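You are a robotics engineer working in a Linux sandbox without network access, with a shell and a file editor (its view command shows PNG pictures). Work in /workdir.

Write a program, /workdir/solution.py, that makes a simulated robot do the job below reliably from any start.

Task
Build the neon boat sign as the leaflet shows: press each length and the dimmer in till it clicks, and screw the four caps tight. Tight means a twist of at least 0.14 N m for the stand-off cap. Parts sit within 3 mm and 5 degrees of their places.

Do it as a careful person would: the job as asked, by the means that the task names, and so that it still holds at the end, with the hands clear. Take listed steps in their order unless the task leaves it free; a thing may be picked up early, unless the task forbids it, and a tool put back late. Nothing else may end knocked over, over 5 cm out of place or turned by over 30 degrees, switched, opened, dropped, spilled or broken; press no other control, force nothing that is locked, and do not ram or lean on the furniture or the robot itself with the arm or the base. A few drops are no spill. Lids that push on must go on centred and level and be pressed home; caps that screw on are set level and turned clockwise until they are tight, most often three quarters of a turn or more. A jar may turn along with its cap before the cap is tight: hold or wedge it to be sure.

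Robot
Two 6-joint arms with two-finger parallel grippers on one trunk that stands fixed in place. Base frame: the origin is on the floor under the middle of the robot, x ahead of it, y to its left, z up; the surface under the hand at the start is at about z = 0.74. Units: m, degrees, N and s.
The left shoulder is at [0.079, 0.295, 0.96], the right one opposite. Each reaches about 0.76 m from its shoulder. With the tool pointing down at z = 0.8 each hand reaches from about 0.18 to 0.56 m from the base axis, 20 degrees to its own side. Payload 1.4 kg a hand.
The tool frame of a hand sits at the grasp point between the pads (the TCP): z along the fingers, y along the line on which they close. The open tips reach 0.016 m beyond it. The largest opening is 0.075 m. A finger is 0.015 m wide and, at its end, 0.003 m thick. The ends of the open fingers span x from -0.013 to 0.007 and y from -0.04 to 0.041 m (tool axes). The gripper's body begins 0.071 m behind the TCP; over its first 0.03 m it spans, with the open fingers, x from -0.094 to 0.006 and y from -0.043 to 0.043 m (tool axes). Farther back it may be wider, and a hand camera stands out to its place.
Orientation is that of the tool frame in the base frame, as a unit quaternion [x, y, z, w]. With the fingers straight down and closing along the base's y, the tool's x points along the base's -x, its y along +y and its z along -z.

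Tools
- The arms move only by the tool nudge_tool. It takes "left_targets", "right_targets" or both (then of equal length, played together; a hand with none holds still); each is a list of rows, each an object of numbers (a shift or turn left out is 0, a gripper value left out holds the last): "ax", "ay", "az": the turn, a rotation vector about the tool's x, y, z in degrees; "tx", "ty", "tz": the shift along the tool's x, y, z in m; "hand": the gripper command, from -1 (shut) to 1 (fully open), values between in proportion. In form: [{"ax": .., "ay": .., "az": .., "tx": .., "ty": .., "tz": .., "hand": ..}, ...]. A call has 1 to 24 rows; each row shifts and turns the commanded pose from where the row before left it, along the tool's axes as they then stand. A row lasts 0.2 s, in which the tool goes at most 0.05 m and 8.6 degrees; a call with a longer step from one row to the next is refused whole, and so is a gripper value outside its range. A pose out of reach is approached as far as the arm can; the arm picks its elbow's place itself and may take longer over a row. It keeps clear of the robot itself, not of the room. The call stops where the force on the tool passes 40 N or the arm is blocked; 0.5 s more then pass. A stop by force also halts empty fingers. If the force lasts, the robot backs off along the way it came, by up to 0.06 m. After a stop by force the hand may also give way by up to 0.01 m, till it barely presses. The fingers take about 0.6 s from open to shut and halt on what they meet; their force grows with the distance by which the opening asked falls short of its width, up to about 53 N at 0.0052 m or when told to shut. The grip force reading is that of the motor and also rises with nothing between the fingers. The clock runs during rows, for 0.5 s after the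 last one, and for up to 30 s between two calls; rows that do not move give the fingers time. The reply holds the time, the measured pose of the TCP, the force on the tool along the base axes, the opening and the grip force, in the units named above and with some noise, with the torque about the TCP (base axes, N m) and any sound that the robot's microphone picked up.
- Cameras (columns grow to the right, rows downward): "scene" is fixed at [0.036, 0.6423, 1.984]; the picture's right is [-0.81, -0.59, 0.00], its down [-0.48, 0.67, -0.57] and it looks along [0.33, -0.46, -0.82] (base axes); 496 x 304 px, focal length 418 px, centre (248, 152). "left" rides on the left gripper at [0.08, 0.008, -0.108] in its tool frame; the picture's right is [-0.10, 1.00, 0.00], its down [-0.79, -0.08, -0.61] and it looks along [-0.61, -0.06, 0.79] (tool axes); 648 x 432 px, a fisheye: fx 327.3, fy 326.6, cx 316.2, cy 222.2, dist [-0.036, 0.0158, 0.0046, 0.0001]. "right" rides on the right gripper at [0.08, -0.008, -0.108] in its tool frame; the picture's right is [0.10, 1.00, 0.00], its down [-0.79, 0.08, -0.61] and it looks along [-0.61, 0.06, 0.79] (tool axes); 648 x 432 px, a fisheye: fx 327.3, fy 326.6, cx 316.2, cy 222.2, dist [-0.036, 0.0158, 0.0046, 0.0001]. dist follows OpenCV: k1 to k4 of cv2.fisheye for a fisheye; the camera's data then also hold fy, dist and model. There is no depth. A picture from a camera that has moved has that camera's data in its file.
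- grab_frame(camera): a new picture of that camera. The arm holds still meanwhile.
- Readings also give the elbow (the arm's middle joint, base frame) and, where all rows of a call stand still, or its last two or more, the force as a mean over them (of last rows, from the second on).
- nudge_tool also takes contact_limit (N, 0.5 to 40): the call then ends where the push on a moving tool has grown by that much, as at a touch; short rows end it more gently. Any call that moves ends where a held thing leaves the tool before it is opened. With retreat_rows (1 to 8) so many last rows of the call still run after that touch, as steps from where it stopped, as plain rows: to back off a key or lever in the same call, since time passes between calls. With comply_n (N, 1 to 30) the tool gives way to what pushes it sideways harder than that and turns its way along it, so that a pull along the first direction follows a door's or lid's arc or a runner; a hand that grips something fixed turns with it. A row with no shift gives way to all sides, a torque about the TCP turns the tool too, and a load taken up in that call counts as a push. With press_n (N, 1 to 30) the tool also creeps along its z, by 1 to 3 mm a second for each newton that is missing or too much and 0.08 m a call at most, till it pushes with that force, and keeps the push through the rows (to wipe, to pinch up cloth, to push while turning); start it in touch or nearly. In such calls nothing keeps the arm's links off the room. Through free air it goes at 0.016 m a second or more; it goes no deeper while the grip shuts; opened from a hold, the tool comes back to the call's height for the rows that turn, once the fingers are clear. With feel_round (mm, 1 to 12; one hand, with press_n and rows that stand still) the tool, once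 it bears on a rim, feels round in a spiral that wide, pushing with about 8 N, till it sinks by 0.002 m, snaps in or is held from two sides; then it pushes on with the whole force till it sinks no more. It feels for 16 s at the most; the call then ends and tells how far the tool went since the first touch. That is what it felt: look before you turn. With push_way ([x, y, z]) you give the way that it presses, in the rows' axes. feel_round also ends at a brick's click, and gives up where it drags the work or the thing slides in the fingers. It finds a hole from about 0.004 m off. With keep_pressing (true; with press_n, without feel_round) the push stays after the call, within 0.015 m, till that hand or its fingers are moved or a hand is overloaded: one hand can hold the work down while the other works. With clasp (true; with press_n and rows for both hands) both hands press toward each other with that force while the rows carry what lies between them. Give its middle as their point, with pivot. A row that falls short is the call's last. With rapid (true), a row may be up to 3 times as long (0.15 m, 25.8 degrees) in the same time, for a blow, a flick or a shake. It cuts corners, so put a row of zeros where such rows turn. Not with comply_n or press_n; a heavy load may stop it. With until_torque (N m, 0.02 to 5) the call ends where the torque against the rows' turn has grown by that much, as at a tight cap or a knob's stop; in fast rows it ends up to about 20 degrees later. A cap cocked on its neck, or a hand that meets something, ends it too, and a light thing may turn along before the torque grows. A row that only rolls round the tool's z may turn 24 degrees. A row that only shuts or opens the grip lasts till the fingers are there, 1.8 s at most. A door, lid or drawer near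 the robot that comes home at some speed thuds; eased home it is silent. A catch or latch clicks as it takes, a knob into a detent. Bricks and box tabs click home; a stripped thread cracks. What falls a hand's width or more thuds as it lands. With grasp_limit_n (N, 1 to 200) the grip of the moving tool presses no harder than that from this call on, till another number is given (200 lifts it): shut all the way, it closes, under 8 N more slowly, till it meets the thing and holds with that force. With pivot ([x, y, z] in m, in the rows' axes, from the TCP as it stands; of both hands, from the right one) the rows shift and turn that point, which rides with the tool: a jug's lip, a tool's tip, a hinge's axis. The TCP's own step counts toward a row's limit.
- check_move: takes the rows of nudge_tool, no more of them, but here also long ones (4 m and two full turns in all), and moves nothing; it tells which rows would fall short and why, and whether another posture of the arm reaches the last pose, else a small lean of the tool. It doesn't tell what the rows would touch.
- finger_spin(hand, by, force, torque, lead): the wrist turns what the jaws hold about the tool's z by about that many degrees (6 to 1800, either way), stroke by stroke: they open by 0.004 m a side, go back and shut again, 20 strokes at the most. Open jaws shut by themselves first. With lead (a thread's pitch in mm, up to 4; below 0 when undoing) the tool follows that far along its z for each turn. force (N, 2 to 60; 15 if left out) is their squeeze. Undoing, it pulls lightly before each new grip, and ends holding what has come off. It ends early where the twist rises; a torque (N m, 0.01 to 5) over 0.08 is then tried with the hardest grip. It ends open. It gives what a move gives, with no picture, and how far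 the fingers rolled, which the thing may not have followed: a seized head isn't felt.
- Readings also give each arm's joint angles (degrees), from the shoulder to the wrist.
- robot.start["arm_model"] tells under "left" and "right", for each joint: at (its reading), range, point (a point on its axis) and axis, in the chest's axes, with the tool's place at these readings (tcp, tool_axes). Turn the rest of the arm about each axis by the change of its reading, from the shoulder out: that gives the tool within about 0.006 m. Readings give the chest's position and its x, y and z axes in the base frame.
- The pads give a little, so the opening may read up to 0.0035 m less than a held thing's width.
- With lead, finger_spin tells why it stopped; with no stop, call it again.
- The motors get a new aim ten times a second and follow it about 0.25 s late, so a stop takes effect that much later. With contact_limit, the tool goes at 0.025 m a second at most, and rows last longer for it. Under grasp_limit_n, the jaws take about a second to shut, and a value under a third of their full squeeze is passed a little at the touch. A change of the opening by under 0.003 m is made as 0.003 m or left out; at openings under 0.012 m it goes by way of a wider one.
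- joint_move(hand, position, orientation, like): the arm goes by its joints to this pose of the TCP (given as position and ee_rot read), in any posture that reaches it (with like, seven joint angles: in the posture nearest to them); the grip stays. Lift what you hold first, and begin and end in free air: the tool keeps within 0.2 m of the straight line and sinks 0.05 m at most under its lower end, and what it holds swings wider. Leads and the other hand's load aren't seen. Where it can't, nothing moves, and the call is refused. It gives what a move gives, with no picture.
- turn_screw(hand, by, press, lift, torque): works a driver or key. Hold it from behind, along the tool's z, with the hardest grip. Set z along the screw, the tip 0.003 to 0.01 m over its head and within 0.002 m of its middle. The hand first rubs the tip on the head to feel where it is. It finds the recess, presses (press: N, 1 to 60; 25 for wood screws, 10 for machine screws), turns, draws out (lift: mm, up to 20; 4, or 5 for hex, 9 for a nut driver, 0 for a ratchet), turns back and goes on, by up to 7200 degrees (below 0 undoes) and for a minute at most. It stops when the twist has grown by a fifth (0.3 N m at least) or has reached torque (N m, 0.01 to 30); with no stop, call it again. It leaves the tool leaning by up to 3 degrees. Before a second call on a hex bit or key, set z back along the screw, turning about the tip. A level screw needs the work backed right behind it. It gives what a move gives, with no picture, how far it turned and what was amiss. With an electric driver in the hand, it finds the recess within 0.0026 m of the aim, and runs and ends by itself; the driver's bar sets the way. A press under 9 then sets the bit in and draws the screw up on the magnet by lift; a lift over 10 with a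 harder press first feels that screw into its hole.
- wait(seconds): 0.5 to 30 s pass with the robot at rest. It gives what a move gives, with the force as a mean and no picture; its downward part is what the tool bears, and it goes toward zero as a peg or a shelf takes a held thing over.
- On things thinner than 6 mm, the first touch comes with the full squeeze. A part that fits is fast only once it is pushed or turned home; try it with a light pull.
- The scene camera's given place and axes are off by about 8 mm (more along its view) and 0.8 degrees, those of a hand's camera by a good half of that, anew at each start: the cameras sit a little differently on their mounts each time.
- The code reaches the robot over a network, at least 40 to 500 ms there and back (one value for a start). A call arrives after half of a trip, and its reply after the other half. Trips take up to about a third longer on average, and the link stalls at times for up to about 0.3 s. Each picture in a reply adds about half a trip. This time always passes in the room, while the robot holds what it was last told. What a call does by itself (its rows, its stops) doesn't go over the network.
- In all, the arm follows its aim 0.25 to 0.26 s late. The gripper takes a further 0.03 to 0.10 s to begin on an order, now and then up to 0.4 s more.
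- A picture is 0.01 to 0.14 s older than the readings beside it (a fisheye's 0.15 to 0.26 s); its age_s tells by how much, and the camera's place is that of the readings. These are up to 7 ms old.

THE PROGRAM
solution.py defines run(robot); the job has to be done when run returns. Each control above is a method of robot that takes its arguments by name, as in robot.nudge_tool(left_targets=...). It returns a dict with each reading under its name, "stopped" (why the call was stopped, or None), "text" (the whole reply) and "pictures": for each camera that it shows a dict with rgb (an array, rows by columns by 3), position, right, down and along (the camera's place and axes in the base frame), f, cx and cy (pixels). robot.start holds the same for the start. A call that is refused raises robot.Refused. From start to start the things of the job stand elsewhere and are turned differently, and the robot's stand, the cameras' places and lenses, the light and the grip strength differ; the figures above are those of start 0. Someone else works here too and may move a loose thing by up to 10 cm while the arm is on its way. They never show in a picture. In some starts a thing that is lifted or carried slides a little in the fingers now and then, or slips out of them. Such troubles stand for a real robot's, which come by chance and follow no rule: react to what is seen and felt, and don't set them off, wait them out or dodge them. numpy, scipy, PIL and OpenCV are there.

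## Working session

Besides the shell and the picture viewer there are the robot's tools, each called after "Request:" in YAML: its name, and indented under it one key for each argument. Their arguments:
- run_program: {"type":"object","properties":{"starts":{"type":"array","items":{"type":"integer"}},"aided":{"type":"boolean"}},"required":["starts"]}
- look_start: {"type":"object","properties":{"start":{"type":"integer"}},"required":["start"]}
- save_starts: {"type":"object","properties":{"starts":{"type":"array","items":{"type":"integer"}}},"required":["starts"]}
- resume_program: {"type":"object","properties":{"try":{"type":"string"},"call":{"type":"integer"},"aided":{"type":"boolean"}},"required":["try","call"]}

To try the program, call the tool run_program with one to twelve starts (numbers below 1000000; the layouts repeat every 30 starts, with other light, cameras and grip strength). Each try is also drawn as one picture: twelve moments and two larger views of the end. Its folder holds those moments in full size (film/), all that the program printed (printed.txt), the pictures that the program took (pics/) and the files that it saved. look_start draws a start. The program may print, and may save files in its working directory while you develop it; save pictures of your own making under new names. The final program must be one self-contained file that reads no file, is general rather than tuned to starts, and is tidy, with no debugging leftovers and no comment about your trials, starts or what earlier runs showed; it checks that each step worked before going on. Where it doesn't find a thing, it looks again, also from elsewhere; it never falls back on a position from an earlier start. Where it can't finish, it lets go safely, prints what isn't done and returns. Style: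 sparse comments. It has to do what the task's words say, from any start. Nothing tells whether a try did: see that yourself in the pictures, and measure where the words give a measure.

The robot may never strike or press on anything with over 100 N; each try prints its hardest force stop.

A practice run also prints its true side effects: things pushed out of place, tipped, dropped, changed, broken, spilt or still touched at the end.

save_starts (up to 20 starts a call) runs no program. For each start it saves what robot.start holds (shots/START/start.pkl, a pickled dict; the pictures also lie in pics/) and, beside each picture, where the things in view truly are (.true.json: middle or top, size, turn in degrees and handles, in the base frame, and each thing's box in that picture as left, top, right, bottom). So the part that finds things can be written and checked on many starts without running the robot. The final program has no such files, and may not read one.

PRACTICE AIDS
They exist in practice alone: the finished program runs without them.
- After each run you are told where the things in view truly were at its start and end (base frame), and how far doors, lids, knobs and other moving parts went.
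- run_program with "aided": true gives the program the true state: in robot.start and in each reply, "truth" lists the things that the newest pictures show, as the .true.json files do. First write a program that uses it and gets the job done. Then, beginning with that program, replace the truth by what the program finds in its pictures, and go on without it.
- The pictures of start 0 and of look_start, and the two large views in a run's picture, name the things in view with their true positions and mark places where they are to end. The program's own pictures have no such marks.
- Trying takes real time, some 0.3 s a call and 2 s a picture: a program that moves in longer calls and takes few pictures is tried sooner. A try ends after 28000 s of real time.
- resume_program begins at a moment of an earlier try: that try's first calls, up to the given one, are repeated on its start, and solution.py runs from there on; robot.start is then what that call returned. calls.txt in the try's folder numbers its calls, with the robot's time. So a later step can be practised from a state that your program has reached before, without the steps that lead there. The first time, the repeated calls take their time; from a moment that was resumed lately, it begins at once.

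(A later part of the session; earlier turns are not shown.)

```bash
cd /workdir && cat src/80_work.py
```

```text
# ---------------------------------------------------------------- picking and placing

GRIP_FORCE = 45
IN_GRIP = (0.0012, 0.0008, 0.0012, 1.5, 1.5, 2.5)
SLID, CAP_SLID = (0.006, 0.004, 0.006, 10, 10, 5), (0.003, 0.003, 0.003, 3, 3, 1)


def way_out(tool):
    """Upward along the plane of the pads."""
    closing = tool[:3, 1]
    return unit(UP - closing * closing[2])


def fingertips(arm):
    return apply(arm.tool, (0, 0, 0.014))


def least_share(thing):
    """How much of a loose part's outline has to show."""
    return 0.5 if thing.shape.name == 'cap' else 0.55 if is_raised(thing.pose) else 0.7


class Handler(Cell):
    """Moves loose parts about."""

    def widest_opening(self, arm, tool, least):
        relief = Relief(self.bench)
        room = relief.clearance(arm, tool, least)
        for extra in (0.012, 0.008, 0.004):
            if all(relief.clearance(arm, tool, least + e) >= min(room, 0.001) for e in np.arange(0.002, extra + 0.003, 0.002)):
                return least + extra
        return least

    def confirm(self, thing, picture, fit):
        """Brings a part's pose up to date; if the fit does not show it, the part has to be found anew."""
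        log('  spot',picture.number,thing.shape.name,fit.count,'%.2f'%fit.share,'sd %.1f'%(1000*np.sqrt(np.trace(fit.covariance[:2,:2]))),untwist(inv(thing.pose)@fit.pose)*S6) #dbg
        raised = is_raised(thing.pose)
        if fit.share < least_share(thing) or np.sqrt(np.trace(fit.covariance[:2, :2])) > (0.01 if raised else 0.0065):
            self.misses.append(thing.pose[:3, 3])
            self.bench.forget(thing)
            self.bench.note(picture)
            raise Trouble('the %s does not lie where it was seen' % thing.shape.name)
        thing.pose, thing.distance = settled(fit.pose), norm(fit.pose[:3, 3] - picture.camera[:3, 3])

    def find_foot(self, thing, contrary):
        """Looks at a length on its side from beside it, to tell its sharp-edged foot from its rounded top."""
        def rate_eyes(eyes):
            x, y, z = apply(inv(thing.pose), eyes).T
            return ((np.degrees(np.arctan2(abs(y), z)) - 43) / 6) ** 2 + (x / 0.12) ** 2

        middle = thing.pose[:3, 3]
        views = (self.view(self.nearest_arm(middle), middle, distance, room=0.02, rate_eyes=rate_eyes)
                 for distance in max(0.13 + thing.shape.radius, 0.18) + np.array([0, 0.04, 0.09]))
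        picture = next(filter(None, views), None)
        if picture:
            facing = apply(inv(thing.pose), picture.camera[:3, 3])[1] > 0
            _, (_, toward), (_, away) = fit_resting(picture, thing.shape, thing.pose @ pose(turn(2, 0 if facing else 180)), WIDE)
            log('  FOOT',picture.number,'eye',apply(inv(thing.pose),picture.camera[:3,3])*1000,[round(float(f.misfit*f.visible),1) for f in (toward,away)],contrary) #dbg
            fit = toward if shows_crease(picture, thing.shape, toward.pose) != contrary else away
            fit.share = max(toward.share, away.share)
            self.confirm(thing, picture, fit)
        thing.foot_known = True

    def overlook(self, arm, thing, tool):
        """Looks at a part from a little behind a pose of the hand; gives the picture and the part's pose as this arm sees it."""
        expected = thing.pose
        overlooks = np.r_[tool @ pose(None, np.outer((0.09, 0.07, 0.05), -UP)), [shifted(tool, HOVER * UP)]]
        self.travel(arm, [overlooks[np.isfinite(strain(arm, overlooks, 0)).argmax()]], WIDE_OPEN)
        picture = arm.look()
        ways = fit_resting(picture, thing.shape, expected, WIDE)
        log('  ways',[round(float(f.misfit*f.visible),1) for _,f in ways]) #dbg
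        shape, fit = likeliest(ways)
        self.confirm(thing, picture, fit)
        if shape is not thing.shape:
            thing.shape, thing.foot_known = shape, False
            raise Trouble('the %s rests on another side than expected' % shape.name)
        lies = pose(expected[:3, :3], fit.pose[:3, 3]) if shape.name == 'cap' else ways[shape is not shape.upright][1].pose
        thing.pose = settled(lies)
        return picture, lies

    def approach(self, move):
        """Brings the hand to just over a part, by two pictures; gives the part's pose as this arm sees it."""
        arm, thing, shape, planned = move.arm, move.thing, move.thing.shape, move.thing.pose
        first, lies = self.overlook(arm, thing, planned @ move.hold)
        if norm(apply(planned, shape.line) - apply(thing.pose, shape.line)).max() > 0.012:
            raise Trouble('the %s has moved' % shape.name)
        tool = lies @ move.hold
        opening = move.opening and self.widest_opening(arm, thing.pose @ move.hold, move.opening)
        way = way_out(tool)
        arm.glide(arm.joints(np.array([shifted(tool, 0.04 * way), arm.near(tool, 0.02 * way)])), opening)
        if is_raised(lies):
            fit = fit_shape([first, arm.look()], shape, lies, (0.006, 0.006, 0.006, 5, 5, 3), (12, 8, 5, 3))
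        else:
            fit = fit_shape([arm.look()], shape, lies, (0.003, 0.003, 0.0015, 0.3, 0.3, 2), (8, 5, 3))
        log('  close',fit.count,'%.2f'%fit.share,untwist(inv(lies)@fit.pose)*S6,'open',opening,'z %.1f'%(1000*(fit.pose[2,3]-TABLE_Z))) #dbg
        if fit.share < 0.75 * least_share(thing):
            raise Trouble('the %s has moved' % shape.name)
        return fit.pose

    def roll_over(self, move):
        """Draws the shut fingertips across a length on its side, which tips it onto its foot."""
        arm, thing = move.arm, move.thing
        lies = self.approach(move)
        touch = lies @ move.hold
        arm.settle(arm.raised(touch, 0.006), arm.aiming_weights([fingertips(arm)]), 2)
        arm.sink_to(touch, 0.008)
        log('  touch miss',apply(inv(lies),arm.tool[:3,3])*1000-move.hold[:3,3]*1000,'F',arm.force) #dbg
        ending = shifted(touch, lies[:3, :3] @ DRAG)
        arm.glide(arm.joints(blend(shifted(touch, -0.008 * UP), shifted(ending, -0.005 * UP), 6)))
        log('  drag miss',apply(inv(lies),arm.tool[:3,3])*1000-move.hold[:3,3]*1000,'F',arm.force) #dbg
        self.bench.remove(thing)
        thing = Thing(thing.shape.upright, thing.pose @ pose(None, (0, 0.012, 0)))
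        self.bench.things.append(thing)
        arm.glide(arm.joints(np.array([shifted(ending, lies[:3, 1] * 0.004 + 0.02 * UP), shifted(ending, HOVER * UP)])))
        self.overlook(arm, thing, shifted(touch, lies[:3, 1] * 0.006))
        log('  ROLLED') #dbg

    def take(self, move):
        arm, thing = move.arm, move.thing
        tool = self.approach(move) @ move.hold
        arm.ease(tool)
        arm.settle(tool, tries=3)
        log('  grip miss',arm.miss(tool)*S6) #dbg
        if norm(arm.miss(tool)[:3]) > (0.009 if is_raised(thing.pose) else 0.006):
            raise Trouble('the fingers do not get round the %s' % thing.shape.name)
        along_pads = untwist(inv(tool) @ arm.tool) * (1, 0, 1, 0, 1, 0)
        self.grasp = self.first_grasp = move.squared @ twist(along_pads)
        arm.grip(0, grasp_limit_n=GRIP_FORCE)
        if not self.fills_grip(arm, thing.shape):
            raise Trouble('the fingers have missed the %s' % thing.shape.name)
        self.bench.remove(thing)
        self.held = thing
        arm.glide(arm.joints(np.array([shifted(arm.tool, HOVER * UP)])))
        self.check_hold(arm, arm.look())

    def fills_grip(self, arm, shape):
        return max(shape.width - 0.011, 0.003) < arm.width < shape.width + 0.004

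    def check_hold(self, arm, picture):
        """Finds how the part sits in the fingers; gives its pose and its shape as squashed by them."""
        def attempt(scale, spreads, reaches):
            shape = held.squashed(self.grasp, scale)
            return fit_shape([picture], shape, arm.tool @ inv(self.first_grasp), spreads, reaches,
                             apply(self.grasp, (0, 0, 0.012)), arm.tool @ inv(self.grasp)), shape

        def doubt(attempted):
            return 4 * attempted[0].misfit * attempted[0].visible + attempted[0].surprise

        held = self.held.shape
        if not self.fills_grip(arm, held):
            raise Trouble('the %s has slipped out' % held.name)
        squash = (arm.width + 0.0008) / held.width
        scales = (1,) if held.name == 'cap' else (1, 0.96, 0.92) if squash > 0.85 else squash + np.array([0, -0.04, 0.04])
        wide = CAP_SLID if held.name == 'cap' else SLID
        SHOTS[-1].update(held=held.name,grasp=self.grasp,first=self.first_grasp,side=held is not held.upright) #dbg
        best = min((attempt(s, IN_GRIP, r) for s in scales for r in ((4, 3, 3), (10, 6, 4, 3, 3))), key=doubt)
        slid = min((attempt(s, wide, (18, 14, 10, 6, 4, 3, 3)) for s in scales), key=doubt)
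        log('  hold',picture.number,'w %.1f'%(arm.width*1000),best[0].count,'%.2f %.2f'%(best[0].share,slid[0].share),'doubt %.0f %.0f'%(doubt(best),doubt(slid)),untwist(self.first_grasp@inv(arm.tool)@best[0].pose)*S6) #dbg
        better = slid[0].share > max(best[0].share + 0.08, 0.65 * (held.name == 'cap')) or best[0].surprise > 40
        if better and doubt(slid) < doubt(best) - 40:
            log('  SLID',untwist(self.first_grasp@inv(arm.tool)@slid[0].pose)*S6) #dbg
            best, self.first_grasp = slid, inv(slid[0].pose) @ arm.tool
        self.grasp = inv(best[0].pose) @ arm.tool
        return best[0].pose, best[1]

    def back_out(self, arm):
        tool, way = arm.tool, way_out(arm.tool)
        arm.ease(shifted(tool, 0.008 * way))
        arm.glide(arm.joints(np.array([shifted(tool, 0.016 * way), shifted(tool, 0.016 * way + 0.026 * UP)])))

    def let_go(self, arm, opening):
        self.held = None
        arm.grip(opening)
        self.back_out(arm)

    def put(self, arm, spot):
        thing = self.held
        tool = spot @ set_down(thing.shape, self.grasp)
        self.travel(arm, [shifted(tool, HOVER * UP), arm.near(tool, 0.016 * UP)])
        self.check_hold(arm, arm.look())
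        tool = spot @ set_down(thing.shape, self.grasp)
        arm.ease(shifted(tool, -0.006 * UP))
        log('  put miss',arm.miss(tool)*S6,'F',arm.force) #dbg
        if arm.miss(tool)[2] < -0.008:
            raise Trouble('something is in the way of the %s' % thing.shape.name)
        lies = arm.tool @ inv(self.grasp)
        thing.pose, thing.distance = flat_pose(*lies[:2, 3], TABLE_Z, yaw_of(lies)), 0.6
        self.bench.things.append(thing)
        self.let_go(arm, thing.shape.width + 0.012)

    def set_aside(self, arm):
        """Puts what the hand holds on a free spot of the table."""
        shape = self.held.shape
        spots, crowded = self.bench.free_spots(shape)
        tools = spots @ set_down(shape, self.grasp)
        cost = crowded + strain(arm, tools) + 3 * norm(tools[:, :3, 3] - arm.tool[:3, 3]) + self.random.random(len(tools)) / 2
        best = np.argsort(cost)[:min(np.isfinite(cost).sum(), 300)]
        best = best[Relief(self.bench).clearance(arm, shifted(tools[best], 0.004 * UP), shape.width + 0.012) > 0]
        if not len(best):
            raise Trouble('there is no room for the %s' % shape.name)
        self.put(arm, spots[best[0]])


# ---------------------------------------------------------------- fitting parts to the board

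PRESSES = (13, 19, 26, 34)
ENTRY = 0.007  # how far over its seat a part meets the clips' lead-ins
ON_TOP, IN_CLIPS = 0.008, 0.004  # and how far over it the part rests on the clips, and between them
NUDGES = (0, -0.0017, 0.0017, -0.0032, 0.0032)


def key_points(place):
    """Where a part has to go in: at its ends and its clips."""
    return np.r_[place.shape.line[[0, -1]], np.c_[place.clips, np.zeros(len(place.clips))]]


def line_of_sight(arm, board):
    """The way from the camera to the fingertips, in the board's axes, for each metre over the ground."""
    ray = (fingertips(arm) - apply(arm.tool, arm.mount[:3, 3])) @ board[:3, :3]
    return ray / norm(ray[:2])


class Fitter(Handler):
    def sight(self, arm, board):
        """Finds the held part and the board in one picture; gives the board's pose as this arm sees it."""
        picture = arm.look()
        held = [self.check_hold(arm, picture)] if self.held else []
        SHOTS[-1].update(board=board,states=[p.state for p in self.bench.places]) #dbg
        fit = fit_board(picture, self.bench.places, board, (0.004, 0.004, 0.003, 1, 1, 1), (8, 5, 3, 3), held)
        log('  board',picture.number,fit.count,'%.2f'%fit.share,untwist(inv(board)@fit.pose)*S6,'sd',np.sqrt(np.diag(fit.covariance))[:3]*1000) #dbg
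        if fit.share < 0.5:
            self.board_in_doubt = True
            raise Trouble('the board is not where it was')
        return fit.pose

    def come_over(self, arm, tool, height, opening=None):
        """Goes to this far over a pose on the board, and notes if the board has shifted."""
        board = self.bench.board
        self.travel(arm, [shifted(board @ tool, HOVER * UP), arm.raised(shifted(board @ tool, ENTRY * UP), height - ENTRY)], opening)
        seen = self.sight(arm, board)
        if norm((seen @ tool - board @ tool)[:2, 3]) > 0.003:
            log('  BOARD SHIFTED') #dbg
            self.calibration.move_board(seen)
        return seen

    def hover(self, arm, seat):
        """The pose from which the shoulder lowers the held part into the lead-ins, just clear of the clips."""
        entry = shifted(seat @ self.grasp, ENTRY * UP)
        lowest = apply(arm.raised(entry, 0.01) @ inv(self.grasp), self.held.shape.points)[:, 2].min()
        return arm.raised(entry, 0.01 + seat[2, 3] - SEAT_HEIGHT + CLIP_HEIGHT + 0.005 - lowest)

    def line_up(self, arm, place, board, seat):
        weights = arm.aiming_weights(apply(arm.tool @ inv(self.grasp), key_points(place)))
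        arm.settle(self.hover(arm, board @ seat), weights, 2.5, 2)
        board = self.sight(arm, board)
        arm.settle(self.hover(arm, board @ seat), weights, 1.5, 5)
        log('  hover miss',arm.miss(self.hover(arm, board@seat))*S6,'worst %.1f'%abs(weights@arm.miss(self.hover(arm, board@seat))).max()) #dbg
        return board

    def gauge(self, arm, place, board, seat):
        """Looks how far the held part's ends and clip points are from their places; gives the board's pose too."""
        points = key_points(place)
        if arm.clicked:
            return board, 0 * points
        board = self.sight(arm, board)
        off = apply(inv(board) @ arm.tool @ inv(self.grasp), points) - apply(seat, points)
        log('  off',off.T.ravel()*1000,'F',arm.force,true_of(self.robot,place.shape.name)) #dbg
        return board, off

    def press(self, arm):
        """Presses harder and harder till the click, then eases off."""
        rest = arm.aim
        try:
            for force in PRESSES:
                if not arm.push(fingertips(arm), force) or arm.clicked:
                    break
        except Trouble:
            pass
        arm.jump(rest)

    def bring(self, arm, place):
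        """Carries the held part over its place; gives the board's pose, and the part's pose on the board."""
        cost, seat, short = (a[0] for a in rate_seats(self.bench, Relief(self.bench), arm, place, self.grasp[None]))
        if not np.isfinite(cost):
            raise Trouble('the %s cannot be seated from this grip' % place.shape.name)
        seat, arm.sound = inv(self.bench.board) @ seat, ''
        return self.come_over(arm, seat @ self.grasp, 0.023), seat, short

    def leave(self, arm, place, board):
        place.state, place.part, place.turned = 'seated' if arm.clicked else 'loose', self.held, 0
        self.let_go(arm, self.widest_opening(arm, self.bench.board @ inv(board) @ arm.tool, place.shape.width + 0.006))
        log('  end',self.robot.time) #dbg

    def seat(self, arm, places):
        """Lowers the held part into the first place that it fits, and presses it in."""
        place, nudges = places[0], [0, *NUDGES]
        board, seat, short = self.bring(arm, place)
        for attempt, nudge in enumerate(nudges):
            ray = line_of_sight(arm, board)
            aimed = shifted(seat, nudge * ray * (1, 1, 0))
            board = self.line_up(arm, place, board, aimed)
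            if place.shape.name == 'wave' and arm.width < 0.009 and len(places) > 1:  # it fills the grip only over its own place
                log('  WRONG TWIN') #dbg
                self.held.misfits.append(place)
                return self.seat(arm, places[1:])
            arm.sink_to(board @ seat @ self.grasp, -0.003)
            board, off = self.gauge(arm, place, board, seat)
            if not arm.clicked and off[:, 2].mean() < max(0.007, short + 0.0025):
                self.press(arm)
                log('  PRESSED',place.shape.name,arm.clicked,'short %.1f'%(short*1000)) #dbg
                board, off = self.gauge(arm, place, board, seat)
            if off[:, 2].max() < 0.006:
                return self.leave(arm, place, board)
            if attempt == 0:  # heights and distances along the line of sight err together
                nudges[1] = np.clip((off[:, 2].mean() - ON_TOP) / ray[2], -0.003, 0.003)
            arm.sink_to(self.hover(arm, board @ aimed), 0)
        raise Trouble('the %s does not go into its place' % place.shape.name)

    def press_from_above(self, place):
        """Presses a part that lies loose between its clips with the fingertips; if it will not click, it is to be taken out."""
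        for opening, frame in ways_to_press(place):
            holds, cost = pokes(opening)
            tools, relief = self.bench.board @ place.seat @ frame @ holds, Relief(self.bench)
            costs = {arm: cost + rate(relief, arm, shifted(tools, MM * UP), opening) for arm in self.arms.values()}
            move = cheapest(Move('press', c.min(), arm, None, place.seat @ frame @ holds[c.argmin()])
                            for arm, c in ((a, c + weakness(a, tools, np.isfinite(c))) for a, c in costs.items()))
            if not move:
                continue
            arm, touch = move.arm, shifted(move.hold, IN_CLIPS * UP)
            log('TOP',place.shape.name,arm.hand,opening,frame[:2,3]*1000,'cost %.1f'%move.cost,'tilt %.0f'%angle_between(touch[:3,2],-UP),'t',self.robot.time,'call',self.robot.count) #dbg
            board, arm.sound = self.come_over(arm, touch, 0.016, opening), ''
            arm.settle(arm.raised(board @ touch, 0.007), arm.aiming_weights([fingertips(arm)]), 2)
            arm.sink_to(board @ touch, 0.005)
            log('  touch',(apply(inv(board),arm.tool[:3,3])-move.hold[:3,3])*1000,'F',arm.force) #dbg
            if not arm.clicked:
                self.press(arm)
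            if arm.clicked:
                place.state = 'seated'
            log('  PRESSED',place.shape.name,arm.clicked) #dbg
            arm.glide(arm.joints(np.array([arm.raised(arm.tool, 0.015), shifted(arm.tool, HOVER * UP)])))
            if arm.clicked:
                return
        place.state, lies = 'empty', shifted(self.bench.board @ place.seat, IN_CLIPS * UP)
        self.bench.things.append(Thing(place.shape, lies, misfits=[*place.part.misfits, place]))
        raise Trouble('the %s does not click' % place.shape.name)
```

```bash
cd /workdir && cat src/85_caps.py src/90_job.py; cat dev/harness.py dev/x12.py dev/x10.py dev/build.py
```

```text
# ---------------------------------------------------------------- screwing the caps tight

CAP_OPENING = 0.034
CAP_LIFT = 0.02  # takes the fingers over the cap and its neighbours
CAP_GRIP = 34  # so light that the fingers slip before a thread suffers
TIGHT = 0.17  # N m
STROKE_STEP = 7.5
LEAST_TURN, MOST_TURN = 500, 1700  # degrees that a cap takes from its stud's tip to tight
CAP_NUDGES = np.array([(-0.5, 0), (-0.5, 0), (-1.7, 0), (0.7, 0), (-0.5, 1), (-0.5, -1), (-2.9, 0), (1.9, 0),
                       (-1.7, -1.2), (0.7, 1.2), (-1.7, 1.2), (0.7, -1.2)]) * MM  # along and across the line of sight
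ABOUT_CAP = np.diag(1 / np.r_[0.003, 0.003, 0.0025, np.radians([2, 2, 6])])


def longest_stroke(relief, arm, seat, hold):
    """A cap's poses along the longest clockwise turn that the hand can give it from this grip."""
    caps = seat @ pose(turn(2, -np.arange(0, 720, STROKE_STEP)))
    free = rate(relief, arm, caps @ hold, CAP_OPENING) < 3
    run = max(np.split(np.arange(len(free)), np.flatnonzero(~free)), key=len)[1:]
    return caps[run[max(len(run) - 20, 0) // 2:][:20]]


class CapFitter(Fitter):
    def set_on_stud(self, arm, place):
        """Lowers the held cap at one spot after another, till it drops over its stud."""
        board, seat, _ = self.bring(arm, place)
        for along, across in CAP_NUDGES:
            ray = line_of_sight(arm, board)
            aimed = shifted(seat, along * ray * (1, 1, 0) + across * np.cross(UP, ray))
            board = self.line_up(arm, place, board, aimed)
            arm.sink_to(board @ seat @ self.grasp, 0.001)
            board, (off, *_) = self.gauge(arm, place, board, seat)
            log('  along %.1f across %.1f z %.1f slope %.2f'%(off[:2]@ray[:2]*1000,off@np.cross(UP,ray)*1000,off[2]*1000,ray[2])) #dbg
            if off[2] < STUD.height - 0.0027 and norm(off[:2]) < 0.006:
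                return self.leave(arm, place, board)
            farther = np.clip((STUD.height - off[2]) / ray[2], -0.004, 0.004)  # it rests on the stud's tip, which tells its distance
            self.grasp = self.first_grasp = inv(shifted(arm.tool @ inv(self.grasp), farther * board[:3, :3] @ ray)) @ arm.tool
            arm.sink_to(self.hover(arm, board @ aimed), 0)
        raise Trouble('the cap does not go onto its stud')

    def choose_stroke(self, place):
        """An arm, and its poses on the board for a long stroke; a different one at each try."""
        relief, board, options = Relief(self.bench), self.bench.board, []
        for arm, (pitch, hold) in itertools.product(self.arms.values(), zip(PITCHES, grasps_for(place.shape).tools[::2])):
            tools = longest_stroke(relief, arm, board @ place.seat, hold) @ hold
            if len(tools) > 3:
                options.append((40 / (len(tools) - 1) + (pitch / 45) ** 2 + strain(arm, tools).mean() / 2, arm, inv(board) @ tools))
        if not options:
            raise Trouble('a cap is out of reach')
        _, arm, tools = sorted(options, key=lambda option: option[0])[place.tries % min(len(options), 3)]
        place.tries += 1
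        return arm, tools

    def grip_cap(self, arm, place, tool):
        """Comes down around a cap that sits on its stud, and grips it."""
        arm.settle(arm.raised(tool, CAP_LIFT), ABOUT_CAP, 0.7, 3)
        arm.sink_to(tool, 0)
        miss=arm.miss(tool) #dbg
        arm.settle(tool, ABOUT_CAP, 1, 2)
        log('  cap miss',miss[:3]*1000,arm.miss(tool)[:3]*1000) #dbg
        if norm(arm.miss(tool)[:3]) > 0.007:
            raise Trouble('the fingers do not get round the cap')
        arm.grip(0, grasp_limit_n=CAP_GRIP)
        if arm.width < 0.01:
            place.state, self.last_seen = 'empty', tool[:3, 3]
        if abs(arm.width - place.shape.width) > 0.003:
            raise Trouble('the fingers have missed the cap')

    def stroke(self, arm, axis, degrees):
        """Turns the gripped cap clockwise; gives how far it went, and whether the twist stopped it."""
        start, resisted = arm.tool, False
        spins = pose(turn(2, -np.arange(0, degrees + 1, STROKE_STEP)[1:]), -0.003 * UP)
        path = arm.joints(axis @ spins @ inv(axis) @ start)
        try:
            arm.glide(path[np.cumprod(~np.isnan(path[:, 0]), dtype=bool)], until_torque=TIGHT)
        except Trouble as stop:
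            resisted = 'torque' in str(stop)
            if not resisted:
                raise
        return -yaw_of(arm.tool @ inv(start)), resisted

    def screw_tight(self, place):
        """Turns a cap stroke by stroke, till it resists the twist twice in a row."""
        arm, tools = self.choose_stroke(place)
        opening = min(self.widest_opening(arm, self.bench.board @ tool, CAP_OPENING) for tool in tools[::2])
        log('CAP',arm.hand,place.seat[:2,3],'stroke',(len(tools)-1)*STROKE_STEP,'tilt %.0f'%angle_between(tools[0,:3,2],-UP),'open',opening,'t',self.robot.time,'call',self.robot.count) #dbg
        board, resisted_before = self.come_over(arm, tools[0], CAP_LIFT, opening), False
        while True:
            hh=cap_height(self,board,place) #dbg
            self.grip_cap(arm, place, board @ tools[0])
            turned, resisted = self.stroke(arm, board @ place.seat, (len(tools) - 1) * STROKE_STEP)
            log('  stroke',round(turned),resisted,'sum %.0f'%place.turned,hh,'w %.1f'%(arm.width*1000),'M',arm.reply[arm.hand+'_moment'],'board',board[:2,3]*1000,'%.1f'%yaw_of(board),'t',self.robot.time) #dbg
            place.turned += turned
            arm.grip(opening)
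            if (resisted and resisted_before and turned < 35) or place.turned > MOST_TURN:
                break
            done, resisted_before = tools[:max(round(turned / STROKE_STEP), 1)], resisted
            back = np.r_[[shifted(arm.tool, CAP_LIFT * part * UP) for part in (0.5, 1)], shifted(board @ done[:0:-2], CAP_LIFT * UP)]
            back = arm.joints(np.r_[back, [arm.raised(board @ tools[0], CAP_LIFT)]])
            arm.glide(back[~np.isnan(back[:, 0])])
            board = self.sight(arm, board)
        probe(self,arm,board,place,tools,opening) #dbg
        self.back_out(arm)
        self.calibration.move_board(board)
        if not resisted or place.turned < LEAST_TURN * (place.tries < 3):
            place.turned = min(place.turned, LEAST_TURN)
            raise Trouble('the cap does not screw tight')
        place.state = 'seated'
# ---------------------------------------------------------------- the job

TRIES = 7  # setbacks allowed for each part
MOST_TIME = 5500  # s
MISHAPS = (Trouble, ValueError)


class Lost(Trouble):
    """No more of a kind of part can be found or reached."""


class Job(CapFitter):
    def __init__(self, robot):
        super().__init__(robot)
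        self.last_seen, self.move, self.failed = TABLE[:3, 3], None, []

    def choices(self, places):
        """Pairs of a loose part and a place for it: parts on the board first, then the most promising, then the closest."""
        def rank(pair):
            thing, place = pair
            misses = sum(norm(at - thing.pose[:3, 3]) < 0.02 for at in self.misses)
            return (misses - is_raised(thing.pose) * 1.6 + thing.misfits.count(place) - len(thing.misfits) / 2
                    + norm(thing.pose[:3, 3] - (self.bench.board @ place.seat)[:3, 3]) / 4)

        pairs = [(thing, place) for thing in self.bench.things for place in places if thing.shape.upright is place.shape]
        return [pair for pair in sorted(pairs, key=rank) if rank(pair) < 2.9]

    def plan(self, places):
        for thing, place in self.choices(places):
            self.last_seen = thing.pose[:3, 3]
            if thing.shape is not place.shape and not thing.foot_known:
                self.find_foot(thing, sum(move.kind == 'roll' for move in self.failed) in (2, 4))
            move = Planner(self.bench, list(self.arms.values()), thing, place, self.failed).best()
            if move:
                return move, place
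        return None

    def search(self, places):
        """Looks for a part that can be taken: from all sides where one was last seen, then all over the table."""
        last, fallen = self.last_seen[:2], self.last_seen[2] > BOARD_Z
        spots = sorted(grid((0.28, 0.46, 0.64), np.arange(-0.63, 0.64, 0.18)), key=lambda spot: norm(spot - last))
        looks = [(last, h) for h in (0, 60, -60)] + [(spot, h) for h in (0, 50) for spot in spots]
        for spot, heading in looks:
            picture = self.view(self.nearest_arm(spot), (*spot, TABLE_Z + 0.01), 0.25, (heading, -10, 0))
            if picture:
                self.bench.note(picture, places[0].shape if fallen or heading == 50 else None)
                log('  search',picture.number,spot,[(t.shape.name,t.pose[:3,3]) for t in self.bench.things if t.shape.upright is places[0].shape],true_of(self.robot,places[0].shape.name)) #dbg
                planned = self.plan(places)
                if planned:
                    return planned
        raise Lost('no %s can be found within reach' % places[0].shape.name)

    def advance(self, places):
        """One move toward filling one of these like places."""
        for place in places:
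            if place.state == 'loose':
                return self.screw_tight(place) if place.shape.name == 'cap' else self.press_from_above(place)
        move, place = self.plan(places) or self.search(places)
        self.move = move
        log('MOVE',place.shape.name,move.arm.hand,'cost %.1f'%move.cost,move.kind,None if move.spot is None else move.spot[:2,3],'from',move.thing.pose[:3,3],'to',place.seat[:2,3],'hold',move.hold[:3,3]*1000,'tilt %.0f'%angle_between(move.hold[:3,2],-UP),'t',self.robot.time,'call',self.robot.count) #dbg
        if move.kind == 'roll':
            return self.roll_over(move)
        self.take(move)
        if move.kind == 'carry':
            self.put(move.arm, move.spot)
        elif place.shape.name == 'cap':
            self.set_on_stud(move.arm, place)
        else:
            self.seat(move.arm, [place] + [p for p in places if p is not place and p not in move.thing.misfits])

    def clear_hand(self, arm):
        if self.held and not self.fills_grip(arm, self.held.shape):
            self.last_seen, self.held = (arm.tool @ inv(self.grasp))[:3, 3], None
        if Relief(self.bench).clearance(arm, arm.tool, arm.width) < 0.02:
            self.back_out(arm) if self.held else self.let_go(arm, arm.width + 0.008)
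        if self.board_in_doubt:
            self.find_board_again(arm)
        if self.held:
            self.set_aside(arm)

    def recover(self):
        """Gets the hand empty and clear after a setback."""
        for _ in range(3):
            with contextlib.suppress(*MISHAPS):
                return self.clear_hand(self.busy)
        with contextlib.suppress(*MISHAPS):
            self.let_go(self.busy, self.busy.width + 0.012)

    def fill(self, places):
        """Works at a step of the leaflet till its places are filled, or it has failed too often."""
        self.failed, self.misses, setbacks = [], [], 0
        while setbacks < TRIES * len(places) and (unfilled := [place for place in places if place.state != 'seated']):
            if max(arm.reply['time_s'] for arm in self.arms.values()) > MOST_TIME:
                raise Trouble('the time is up')
            self.move = None
            try:
                self.advance(unfilled)
                setbacks += 0.25
            except Lost as lost:
                log('LOST',lost) #dbg
                return
            except MISHAPS as trouble:
                log('TROUBLE',trouble,'' if isinstance(trouble,Trouble) else traceback.format_exc()) #dbg
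                setbacks += 1
                self.failed += [self.move] if self.move else []
                self.recover()

    def inspect(self):
        """Looks over the board; a place that is seen to be bare has to be filled again."""
        places, counts = self.bench.places, 0
        for arm, x in itertools.product(self.arms.values(), (-0.05, 0.05)):
            picture = self.view(arm, self.bench.board[:3, 3] + (x, 0.06 * SIDE[arm.hand], 0), 0.27)
            fit = picture and fit_board(picture, places, self.bench.board, (0.004,) * 3 + (1,) * 3, (8, 5, 3, 3))
            if fit and fit.share > 0.5:
                counts = counts + np.array([coverage(picture, p.shape, fit.pose @ p.seat) for p in places])
        log('INSPECT',np.transpose(counts)) #dbg
        for place, (shown, coloured) in zip(places, counts + np.zeros((len(places), 2))):
            if place.state == 'seated' and shown > 15 and coloured < 0.15 * shown:
                place.state = 'empty'

    def build(self):
        self.survey()
        for _ in range(2):
            for _, step in itertools.groupby(self.bench.places, lambda place: place.shape):
                self.fill(list(step))
            self.inspect()
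            if all(place.state == 'seated' for place in self.bench.places):
                return


def run(robot):
    job = Job(robot)
    try:
        job.build()
    except MISHAPS as trouble:
        print('Stopped:', trouble)
        job.recover()
    for arm in job.arms.values():
        with contextlib.suppress(*MISHAPS):
            job.park(arm)
    undone = [place.shape.name for place in job.bench.places if place.state != 'seated']
    print('Not done: ' + ', '.join(undone) if undone else 'The sign is built.')
import pickle,os,time,traceback,re
np.set_printoptions(precision=2,suppress=True,linewidth=200)
LOG=open('log.txt','w');SHOTS=[];LAST=[];CALLS=[]
S6=np.array([1000,1000,1000,57.3,57.3,57.3])
def log(*a): print(*a,file=LOG,flush=True)
class Spy:
    def __init__(s,robot,count=0): s._r=robot;s.start=robot.start;s.Refused=robot.Refused;s.count=count;s.truth=robot.start.get('truth');s.time=robot.start.get('time_s',0)
    def __getattr__(s,name):
        f=getattr(s._r,name)
        def call(**k):
            try: r=f(**k)
            except s.Refused as e: log('  REFUSED',name,str(e)[:300]);raise
            s.count+=1;s.time=r.get('time_s',s.time)
            if r.get('pictures'): s.truth=r.get('truth')
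            CALLS.append((s.count,name,k,{a:b for a,b in r.items() if a not in('pictures','truth')}))
            extra=[l for l in r['text'].splitlines() if not re.match(r'(time_s|left_|right_|chest|right joints|left joints|stops so far)',l)]
            if extra and name!='grab_frame': log('  #%d %s: %s'%(s.count,name,' | '.join(extra)[:400]))
            return r
        return call
_look=Arm.look
def look(arm):
    p=_look(arm);p.number=len(SHOTS);LAST[:]=[p]
    SHOTS.append(dict(call=arm.robot.count,hand=arm.hand,q=p.q,tool=p.tool,mount=p.mount,gain=arm.gain,width=arm.width,truth=arm.robot.truth,force=arm.force));return p
Arm.look=look
class _P(pickle.Pickler):
    def persistent_id(s,o):
        if isinstance(o,Spy): return 'robot'
        if isinstance(o,type) and globals().get(o.__name__) is o and o.__module__==Arm.__module__: return 'class '+o.__name__
def checkpoint(w,tag,*more):
    with open('ck_%s.pkl'%tag,'wb') as f: _P(f).dump((w.robot.count,w,more))
    log('checkpoint',tag,'call',w.robot.count,'t',w.robot.time)
def restore(robot,path):
    spy=Spy(robot) if robot else None
    class U(pickle.Unpickler):
        def persistent_load(s,i): return spy if i=='robot' else globals()[i[6:]]
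    count,w,more=U(open(path,'rb')).load()
    if spy: spy.count=count
    return (w,*more)
def true_of(robot,name):
    t=robot.truth;t=t['things'] if isinstance(t,dict) else t or []
    return [(x['centre'],x['yaw'],x.get('tilt')) for x in t if name in x['name']]
def guarded(f):
    def run(robot):
        pickle.dump({k:v for k,v in robot.start.items() if k!='pictures'},open('start.pkl','wb'))
        try: f(robot)
        except Exception: s=traceback.format_exc();log(s);print(s[-600:])
        finally: pickle.dump((SHOTS,CALLS),open('calls.pkl','wb'))
    return run
def cap_height(job,board,place):
    p=LAST[0];g=board@place.seat;f=fit_shape([p],place.shape,g,(.0002,.0002,.004,1,1,1),(8,5,3,3))
    return 'pic %d h %.1f (%.2f)'%(p.number,1000*(inv(g)@f.pose)[2,3],f.share)
def probe(*a): pass
def groups(job):
    out={}
    for p in job.bench.places: out.setdefault(p.shape,[]).append(p)
    return list(out.values())
_adv=Job.advance
class Enough(Exception): pass
def advance(job,places):
    if job.robot.time>2600 or open('log.txt').read().count('TROUBLE')>30: raise Enough
    if places[0].shape is not getattr(job,'ck_shape',None) or len(places)!=job.ck_n: checkpoint(job,'c%d'%job.robot.count)
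    job.ck_shape,job.ck_n=places[0].shape,len(places)
    _adv(job,places)
Job.advance=advance
_survey=Job.survey
def survey(job):
    _survey(job);log('THINGS',[(t.shape.name,t.pose[:2,3].round(3).tolist()) for t in job.bench.things],'board',job.bench.board[:2,3],'%.0f'%yaw_of(job.bench.board))
Job.survey=survey
_run=run
@guarded
def run(robot):
    log('key',round(robot.start['left_position'][0],4));spy=Spy(robot);_run(spy);log('END',spy.time,spy.count)
class Enough(Exception): pass
_adv=Job.advance
def advance(job,places):
    if job.robot.time>job.limit or open('log.txt').read().count('TROUBLE')>8: raise Enough
    if job.only_roll and all(t.shape is t.shape.upright for t in job.bench.things if t.shape.upright is places[0].shape): raise Lost('rolled')
    checkpoint(job,'c%d'%job.robot.count)
    _adv(job,places)
Job.advance=advance
def probe(job,arm,board,place,tools,opening):
    job.probes+=1
    for force,steps in ((24,9),(200,9))[:job.probes]:
        arm.settle(board@tools[0],ABOUT_CAP,1,3);arm.grip(0,grasp_limit_n=force);start=arm.tool;axis=board@place.seat;arm.sound=''
        log('  PROBE',force,arm.reply[arm.hand+'_grip_force'],arm.width)
        q0=arm.q;way=np.sign(arm.joints(axis@pose(turn(2,-10))@inv(axis)@start)-q0)
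        for k in range(1,steps+1):
            try: arm.send([arm.joints(axis@pose(turn(2,-1.5*k))@inv(axis)@start)+arm.lead(q0,way)]*2)
            except Trouble as t: log('   stop',t);break
            log('   cmd %.1f got %.1f'%(1.5*k,-yaw_of(arm.tool@inv(start))),'M',arm.reply[arm.hand+'_moment'],'F',arm.force,'crack' in arm.sound)
        arm.grip(opening);b=job.sight(arm,board);log('  after probe',cap_height(job,b,place),'board yaw %.2f'%(yaw_of(b)-yaw_of(board)));board=b
@guarded
def run(robot):
    key=round(robot.start['left_position'][0],4);log('key',key)
    robot=Spy(robot);job=Job(robot);job.survey();checkpoint(job,'survey');job.limit=640;job.probes=0
    log([(t.shape.name,t.pose[:2,3].round(3).tolist()) for t in job.bench.things])
    G=groups(job)
    studs=sorted(G[-1],key=lambda p:(job.bench.board@p.seat)[0,3]+.1*(job.bench.board@p.seat)[1,3])
    try:
        job.only_roll=True
        for i in (10,9,4,2,3,7):
            if job.robot.time<190: job.fill(G[i])
        job.only_roll=False
        job.fill(studs[3:]);job.fill(studs[1:2]);job.fill(studs[2:3])
    except Enough: pass
import sys,glob
s='\n\n'.join(open(f).read().rstrip()+'\n' for f in sorted(glob.glob('/workdir/src/*.py')))
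if not sys.argv[1:]: s=''.join(l for l in s.splitlines(True) if not l.rstrip().endswith('#dbg'))
for f in sys.argv[1:]: s+='\n\n'+open(f).read()
open('/workdir/solution.py','w').write(s);compile(s,'s','exec');print(len(s.splitlines()),'lines')
```

```bash
cd /workdir && nproc && free -g | head -2; for r in runs/020_* runs/018_* runs/019_*; do echo $r calls $(wc -l < $r/calls.txt) pics $(ls $r/pics | grep -c png) last "$(tail -1 $r/calls.txt | cut -c1-60)" $(stat -c %y $r/calls.txt | cut -c12-19) first $(stat -c %y $r/pics/$(ls $r/pics | head -1) | cut -c12-19); done; cat dev/brief.sh; cat tmp/tr2.py; ls runs/020_start1 | head -30
```

```text
2
               total        used        free      shared  buff/cache   available
Mem:               3           0           3           0           0           3
runs/020_start1 calls 1590 pics 438 last 1590 2642.9 s grab_frame 00:00:00 first 00:00:00
runs/020_start10 calls 1225 pics 338 last 1225 2331.9 s nudge_tool 00:00:00 first 00:00:00
runs/020_start12 calls 1315 pics 367 last 1315 2710.0 s nudge_tool 00:00:00 first 00:00:00
runs/020_start20 calls 25 pics 14 last 25 46.8 s grab_frame 00:00:00 first 00:00:00
runs/020_start28 calls 1208 pics 331 last 1208 2129.0 s nudge_tool 00:00:00 first 00:00:00
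runs/018_start0 calls 227 pics 70 last 227 433.4 s nudge_tool 00:00:00 first 00:00:00
runs/018_start3 calls 315 pics 87 last 315 660.8 s nudge_tool 00:00:00 first 00:00:00
runs/018_start4 calls 373 pics 120 last 373 572.7 s grab_frame 00:00:00 first 00:00:00
runs/018_start6 calls 432 pics 128 last 432 667.4 s nudge_tool 00:00:00 first 00:00:00
runs/018_start9 calls 114 pics 43 last 114 203.9 s grab_frame 00:00:00 first 00:00:00
runs/019_start0 calls 665 pics 3 last 665 231.9 s check_move 00:00:00 first 00:00:00
for f in "$@"; do echo -n "$f: "; grep -E "MOVE|TROUBLE|PRESSED|  off |Error|TWIN|SLID|push|LOST|^CAP|  stroke|^TOP|BOARD SH|search|END" $f/log.txt | sed 's/long gleam/lgleam/;s/short gleam/sgleam/;s/deck line/deck/;s/TROUBLE the [a-z]* /!/;s/TROUBLE /!/;s/does not lie where it was seen/notthere/;s/rests on another side than expected/otherside/' | awk '/^MOVE/{t=$(NF-2);printf "; %s@%d %s%s%s",$2,t,substr($3,1,1),$5,($6=="seat"?"":($6=="roll"?"R":"M"));next}/  off /{printf ".";next}/ push /{f=$2;next}/TWIN/{printf "T";next}/SLID/{printf "~";next}/^TOP/{printf " TOP";next}/  search/{printf "?";next}/BOARD SH/{printf " BSH";next}/^CAP/{printf "; SCREW@%d %s",$(NF-2),substr($2,1,1);next}/  stroke/{printf " %s%s",$2,($3=="True"?"*":"");next}/PRESSED/{printf ($3=="True"?" OK%s":" NO%s"),f;next}{printf " [%s]",substr($0,1,60)}'; echo; done
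exec(open('/workdir/dev/an.py').read())
import re
for d in sys.argv[1:]:
    shots,calls=load_run(d);L=open(f'/workdir/runs/{d}/log.txt').read().split('\n')
    for i,l in enumerate(L):
        if l.startswith('TOP'):
            name=re.match(r'TOP (.*?) (left|right)',l)[1];c=int(l.split()[-1]);s=[s for s in shots if s['call']>c][0]
            key={'long gleam':'long','short gleam':'short'}.get(name,name)
            res=[m for m in L[i:i+16] if 'PRESSED' in m][:1];push=[m.split()[1] for m in L[i:i+16] if ' push ' in m]
            print(d[2:],l[4:l.index('cost')],[(x['foot_top_z'],x['tilt']) for x in s['truth'] if key in x['name'] and x['centre'][2]>.76],[m[8:30] for m in L[i:i+6] if 'touch' in m],res and res[0].split()[-1],push[:4])
calls.pkl
calls.txt
ck_c1026.pkl
ck_c1049.pkl
ck_c1082.pkl
ck_c109.pkl
ck_c1108.pkl
ck_c1220.pkl
ck_c1322.pkl
ck_c1564.pkl
ck_c279.pkl
ck_c493.pkl
ck_c52.pkl
ck_c612.pkl
ck_c642.pkl
ck_c667.pkl
ck_c838.pkl
ck_c84.pkl
ck_c874.pkl
ck_c912.pkl
ck_c966.pkl
film
film.png
log.txt
pics
printed.txt
solution.py
start.pkl
```

```bash
cd /workdir && for s in 1 10 12 28; do echo == $s; awk '/^MOVE cap/{f=1} f' runs/020_start$s/log.txt | grep -E "^(CAP|TROUBLE|LOST|MOVE)|cap miss|BOARD SH" | cut -c1-130 | awk '{k=$1 $2} k=="capmiss"{n++; if(n>2){last=$0; next}} {if(k!="capmiss"){if(last)print "   ...",n,last; last="";n=0}; print}' | head -42; done
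```

```text
== 1
MOVE cap right cost 0.0 seat None from [ 0.57 -0.42  0.74] to [-0.16  0.12] hold [-2.18  0.46 19.4 ] tilt 12 t 1700.2 call 1108
CAP right [-0.16  0.12] stroke 142.5 tilt 12 open 0.042 t 1724.9 call 1127
  cap miss [0.47 2.03 3.83] [2.37 0.19 1.96]
  cap miss [-0.05  0.87  3.68] [-0.51 -0.35 -2.99]
   ... 9   cap miss [ 1.33 -0.42  4.37] [ 0.29 -0.09  1.61]
MOVE cap right cost 0.4 seat None from [ 0.48 -0.59  0.74] to [0.16 0.12] hold [ 0.17  0.53 18.5 ] tilt 0 t 1908.3 call 1220
CAP right [0.16 0.12] stroke 142.5 tilt 15 open 0.042 t 1944.2 call 1246
  cap miss [-0.56 -1.49 -1.52] [-0.56 -1.49 -1.52]
  cap miss [-0.56 -0.38 -2.64] [-1.59 -0.77 -0.63]
   ... 9   cap miss [-3.39 -2.48 -3.23] [ 1.2  -0.32  0.44]
MOVE cap right cost 0.5 seat None from [ 0.55 -0.69  0.74] to [-0.16 -0.12] hold [-4.45  3.23 19.19] tilt 33 t 2123.9 call 1322
CAP right [-0.16 -0.12] stroke 135.0 tilt 24 open 0.042 t 2159.8 call 1347
  BOARD SHIFTED
  cap miss [ 3.45  0.63 -1.75] [-6.22 -2.71 -9.29]
TROUBLE the fingers do not get round the cap 
CAP right [-0.16 -0.12] stroke 142.5 tilt 33 open 0.042 t 2176.5 call 1358
  cap miss [ 0.86 -1.11  4.62] [-1.43  1.16 -3.68]
  cap miss [-1.47 -0.04  2.41] [-1.47 -0.04  2.41]
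   ... 7   cap miss [ 4.92  1.66 -3.52] [ 3.78  2.07 -3.59]
TROUBLE the fingers have missed the cap 
MOVE cap right cost 0.6 seat None from [ 0.23 -0.74  0.74] to [ 0.16 -0.12] hold [-1.08 -0.79 18.99] tilt 15 t 2325.8 call 1431
CAP left [ 0.16 -0.12] stroke 97.5 tilt 0 open 0.046 t 2367.5 call 1459
  cap miss [-0.3  -1.91  3.52] [ 0.37 -1.51  3.57]
  cap miss [ 0.33 -0.83  1.55] [ 0.33 -0.83  1.55]
   ... 14   cap miss [-0.08 -1.29  2.5 ] [-0.44  0.64 -2.45]
MOVE cap right cost 0.6 seat None from [ 0.56 -0.01  0.74] to [-0.16 -0.12] hold [-2.75 -4.76 19.19] tilt 33 t 2638.4 call 1588
TROUBLE the cap does not lie where it was seen 
== 10
MOVE cap right cost 0.3 seat None from [ 0.57 -0.46  0.74] to [0.16 0.12] hold [-3.73  1.66 19.56] tilt 24 t 2014.4 call 1073
CAP right [0.16 0.12] stroke 142.5 tilt 0 open 0.042 t 2055.4 call 1100
  cap miss [-1.53  0.74  1.49] [-1.53  0.74  1.49]
  cap miss [ 1.12 -0.43  2.19] [ 1.12 -0.43  2.19]
   ... 9   cap miss [ 2.45 -0.29  1.91] [ 2.45 -0.29  1.91]
MOVE cap right cost 0.0 seat None from [ 0.33 -0.47  0.74] to [ 0.16 -0.12] hold [-0.45  0.33 18.5 ] tilt 0 t 2261.9 call 1184
CAP right [ 0.16 -0.12] stroke 142.5 tilt 0 open 0.038000000000000006 t 2297.3 call 1207
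  cap miss [-11.82  -3.19 -12.74] [-11.57  -2.58 -11.99]
TROUBLE the fingers do not get round the cap 
CAP right [ 0.16 -0.12] stroke 142.5 tilt 12 open 0.038000000000000006 t 2315.0 call 1216
  cap miss [-10.32  -0.48 -12.42] [-10.23  -0.16 -11.84]
TROUBLE the fingers do not get round the cap 
== 12
MOVE cap right cost 0.0 seat None from [ 0.29 -0.3   0.74] to [ 0.16 -0.12] hold [-0.55  0.   18.5 ] tilt 0 t 2108.9 call 1018
CAP right [ 0.16 -0.12] stroke 142.5 tilt 0 open 0.034 t 2151.5 call 1043
  cap miss [ -5.5   -5.37 -12.2 ] [ -5.04  -5.23 -12.13]
TROUBLE the fingers do not get round the cap 
CAP right [ 0.16 -0.12] stroke 142.5 tilt 12 open 0.038000000000000006 t 2169.2 call 1052
  cap miss [-1.41 -1.26 -2.6 ] [ 1.06 -0.16  1.3 ]
  cap miss [ 1.32 -1.41 -0.93] [ 1.32 -1.41 -0.93]
   ... 9   cap miss [0.71 0.76 1.96] [0.71 0.76 1.96]
MOVE cap right cost 0.3 seat None from [ 0.58 -0.4   0.74] to [0.16 0.12] hold [-3.99  0.85 19.56] tilt 24 t 2358.5 call 1129
CAP right [0.16 0.12] stroke 135.0 tilt 33 open 0.046 t 2394.0 call 1150
  BOARD SHIFTED
  cap miss [-0.33 -0.82  4.21] [2.28 0.93 2.41]
  cap miss [-0.45  0.56  3.48] [0.39 0.49 0.58]
   ... 6   cap miss [0.47 0.22 1.6 ] [0.47 0.22 1.6 ]
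TROUBLE the fingers have missed the cap 
MOVE cap right cost 0.3 seat None from [ 0.44 -0.45  0.74] to [0.16 0.12] hold [-3.73  1.66 19.56] tilt 24 t 2528.8 call 1200
TROUBLE a pose is out of reach 
== 28
MOVE cap right cost 0.0 seat None from [ 0.51 -0.29  0.74] to [-0.16 -0.12] hold [-2.23  0.   19.4 ] tilt 12 t 1756.8 call 1018
CAP right [-0.16 -0.12] stroke 142.5 tilt 0 open 0.042 t 1791.1 call 1044
  cap miss [0.22 0.12 3.32] [-0.84 -0.23 -1.31]
  cap miss [-0.83 -1.92  1.61] [-0.83 -1.92  1.61]
   ... 9   cap miss [ 1.01 -0.32  3.89] [ 0.09 -0.79 -0.38]
MOVE cap right cost 0.0 seat None from [ 0.3  -0.34  0.74] to [-0.16  0.12] hold [-0.54  0.12 18.5 ] tilt 0 t 1987.5 call 1131
CAP right [-0.16  0.12] stroke 142.5 tilt 0 open 0.038000000000000006 t 2013.3 call 1148
  cap miss [ -7.3   -5.41 -11.15] [ -7.36  -5.48 -10.85]
TROUBLE the fingers do not get round the cap 
CAP right [-0.16  0.12] stroke 142.5 tilt 15 open 0.034 t 2029.4 call 1157
  cap miss [ -5.9   -4.97 -10.37] [-6.05 -5.24 -9.73]
TROUBLE the fingers do not get round the cap 
CAP right [-0.16  0.12] stroke 142.5 tilt 12 open 0.046 t 2044.7 call 1166
  cap miss [-11.26  -4.13 -12.35] [-10.19  -4.12 -12.17]
TROUBLE the fingers do not get round the cap 
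CAP right [-0.16  0.12] stroke 142.5 tilt 0 open 0.038000000000000006 t 2059.4 call 1175
  cap miss [ -7.05  -4.2  -11.34] [ -7.17  -4.84 -11.24]
TROUBLE the fingers do not get round the cap 
CAP right [-0.16  0.12] stroke 142.5 tilt 15 open 0.034 t 2074.4 call 1184
  cap miss [3.56 2.26 0.58] [-0.84  1.65  0.75]
  cap miss [ 2.49  1.77 -0.9 ] [ 2.49  1.77 -0.9 ]
   ... 3   cap miss [ -7.38  -4.2  -10.52] [ -5.8   -2.34 -10.37]
TROUBLE the fingers do not get round the cap 
```

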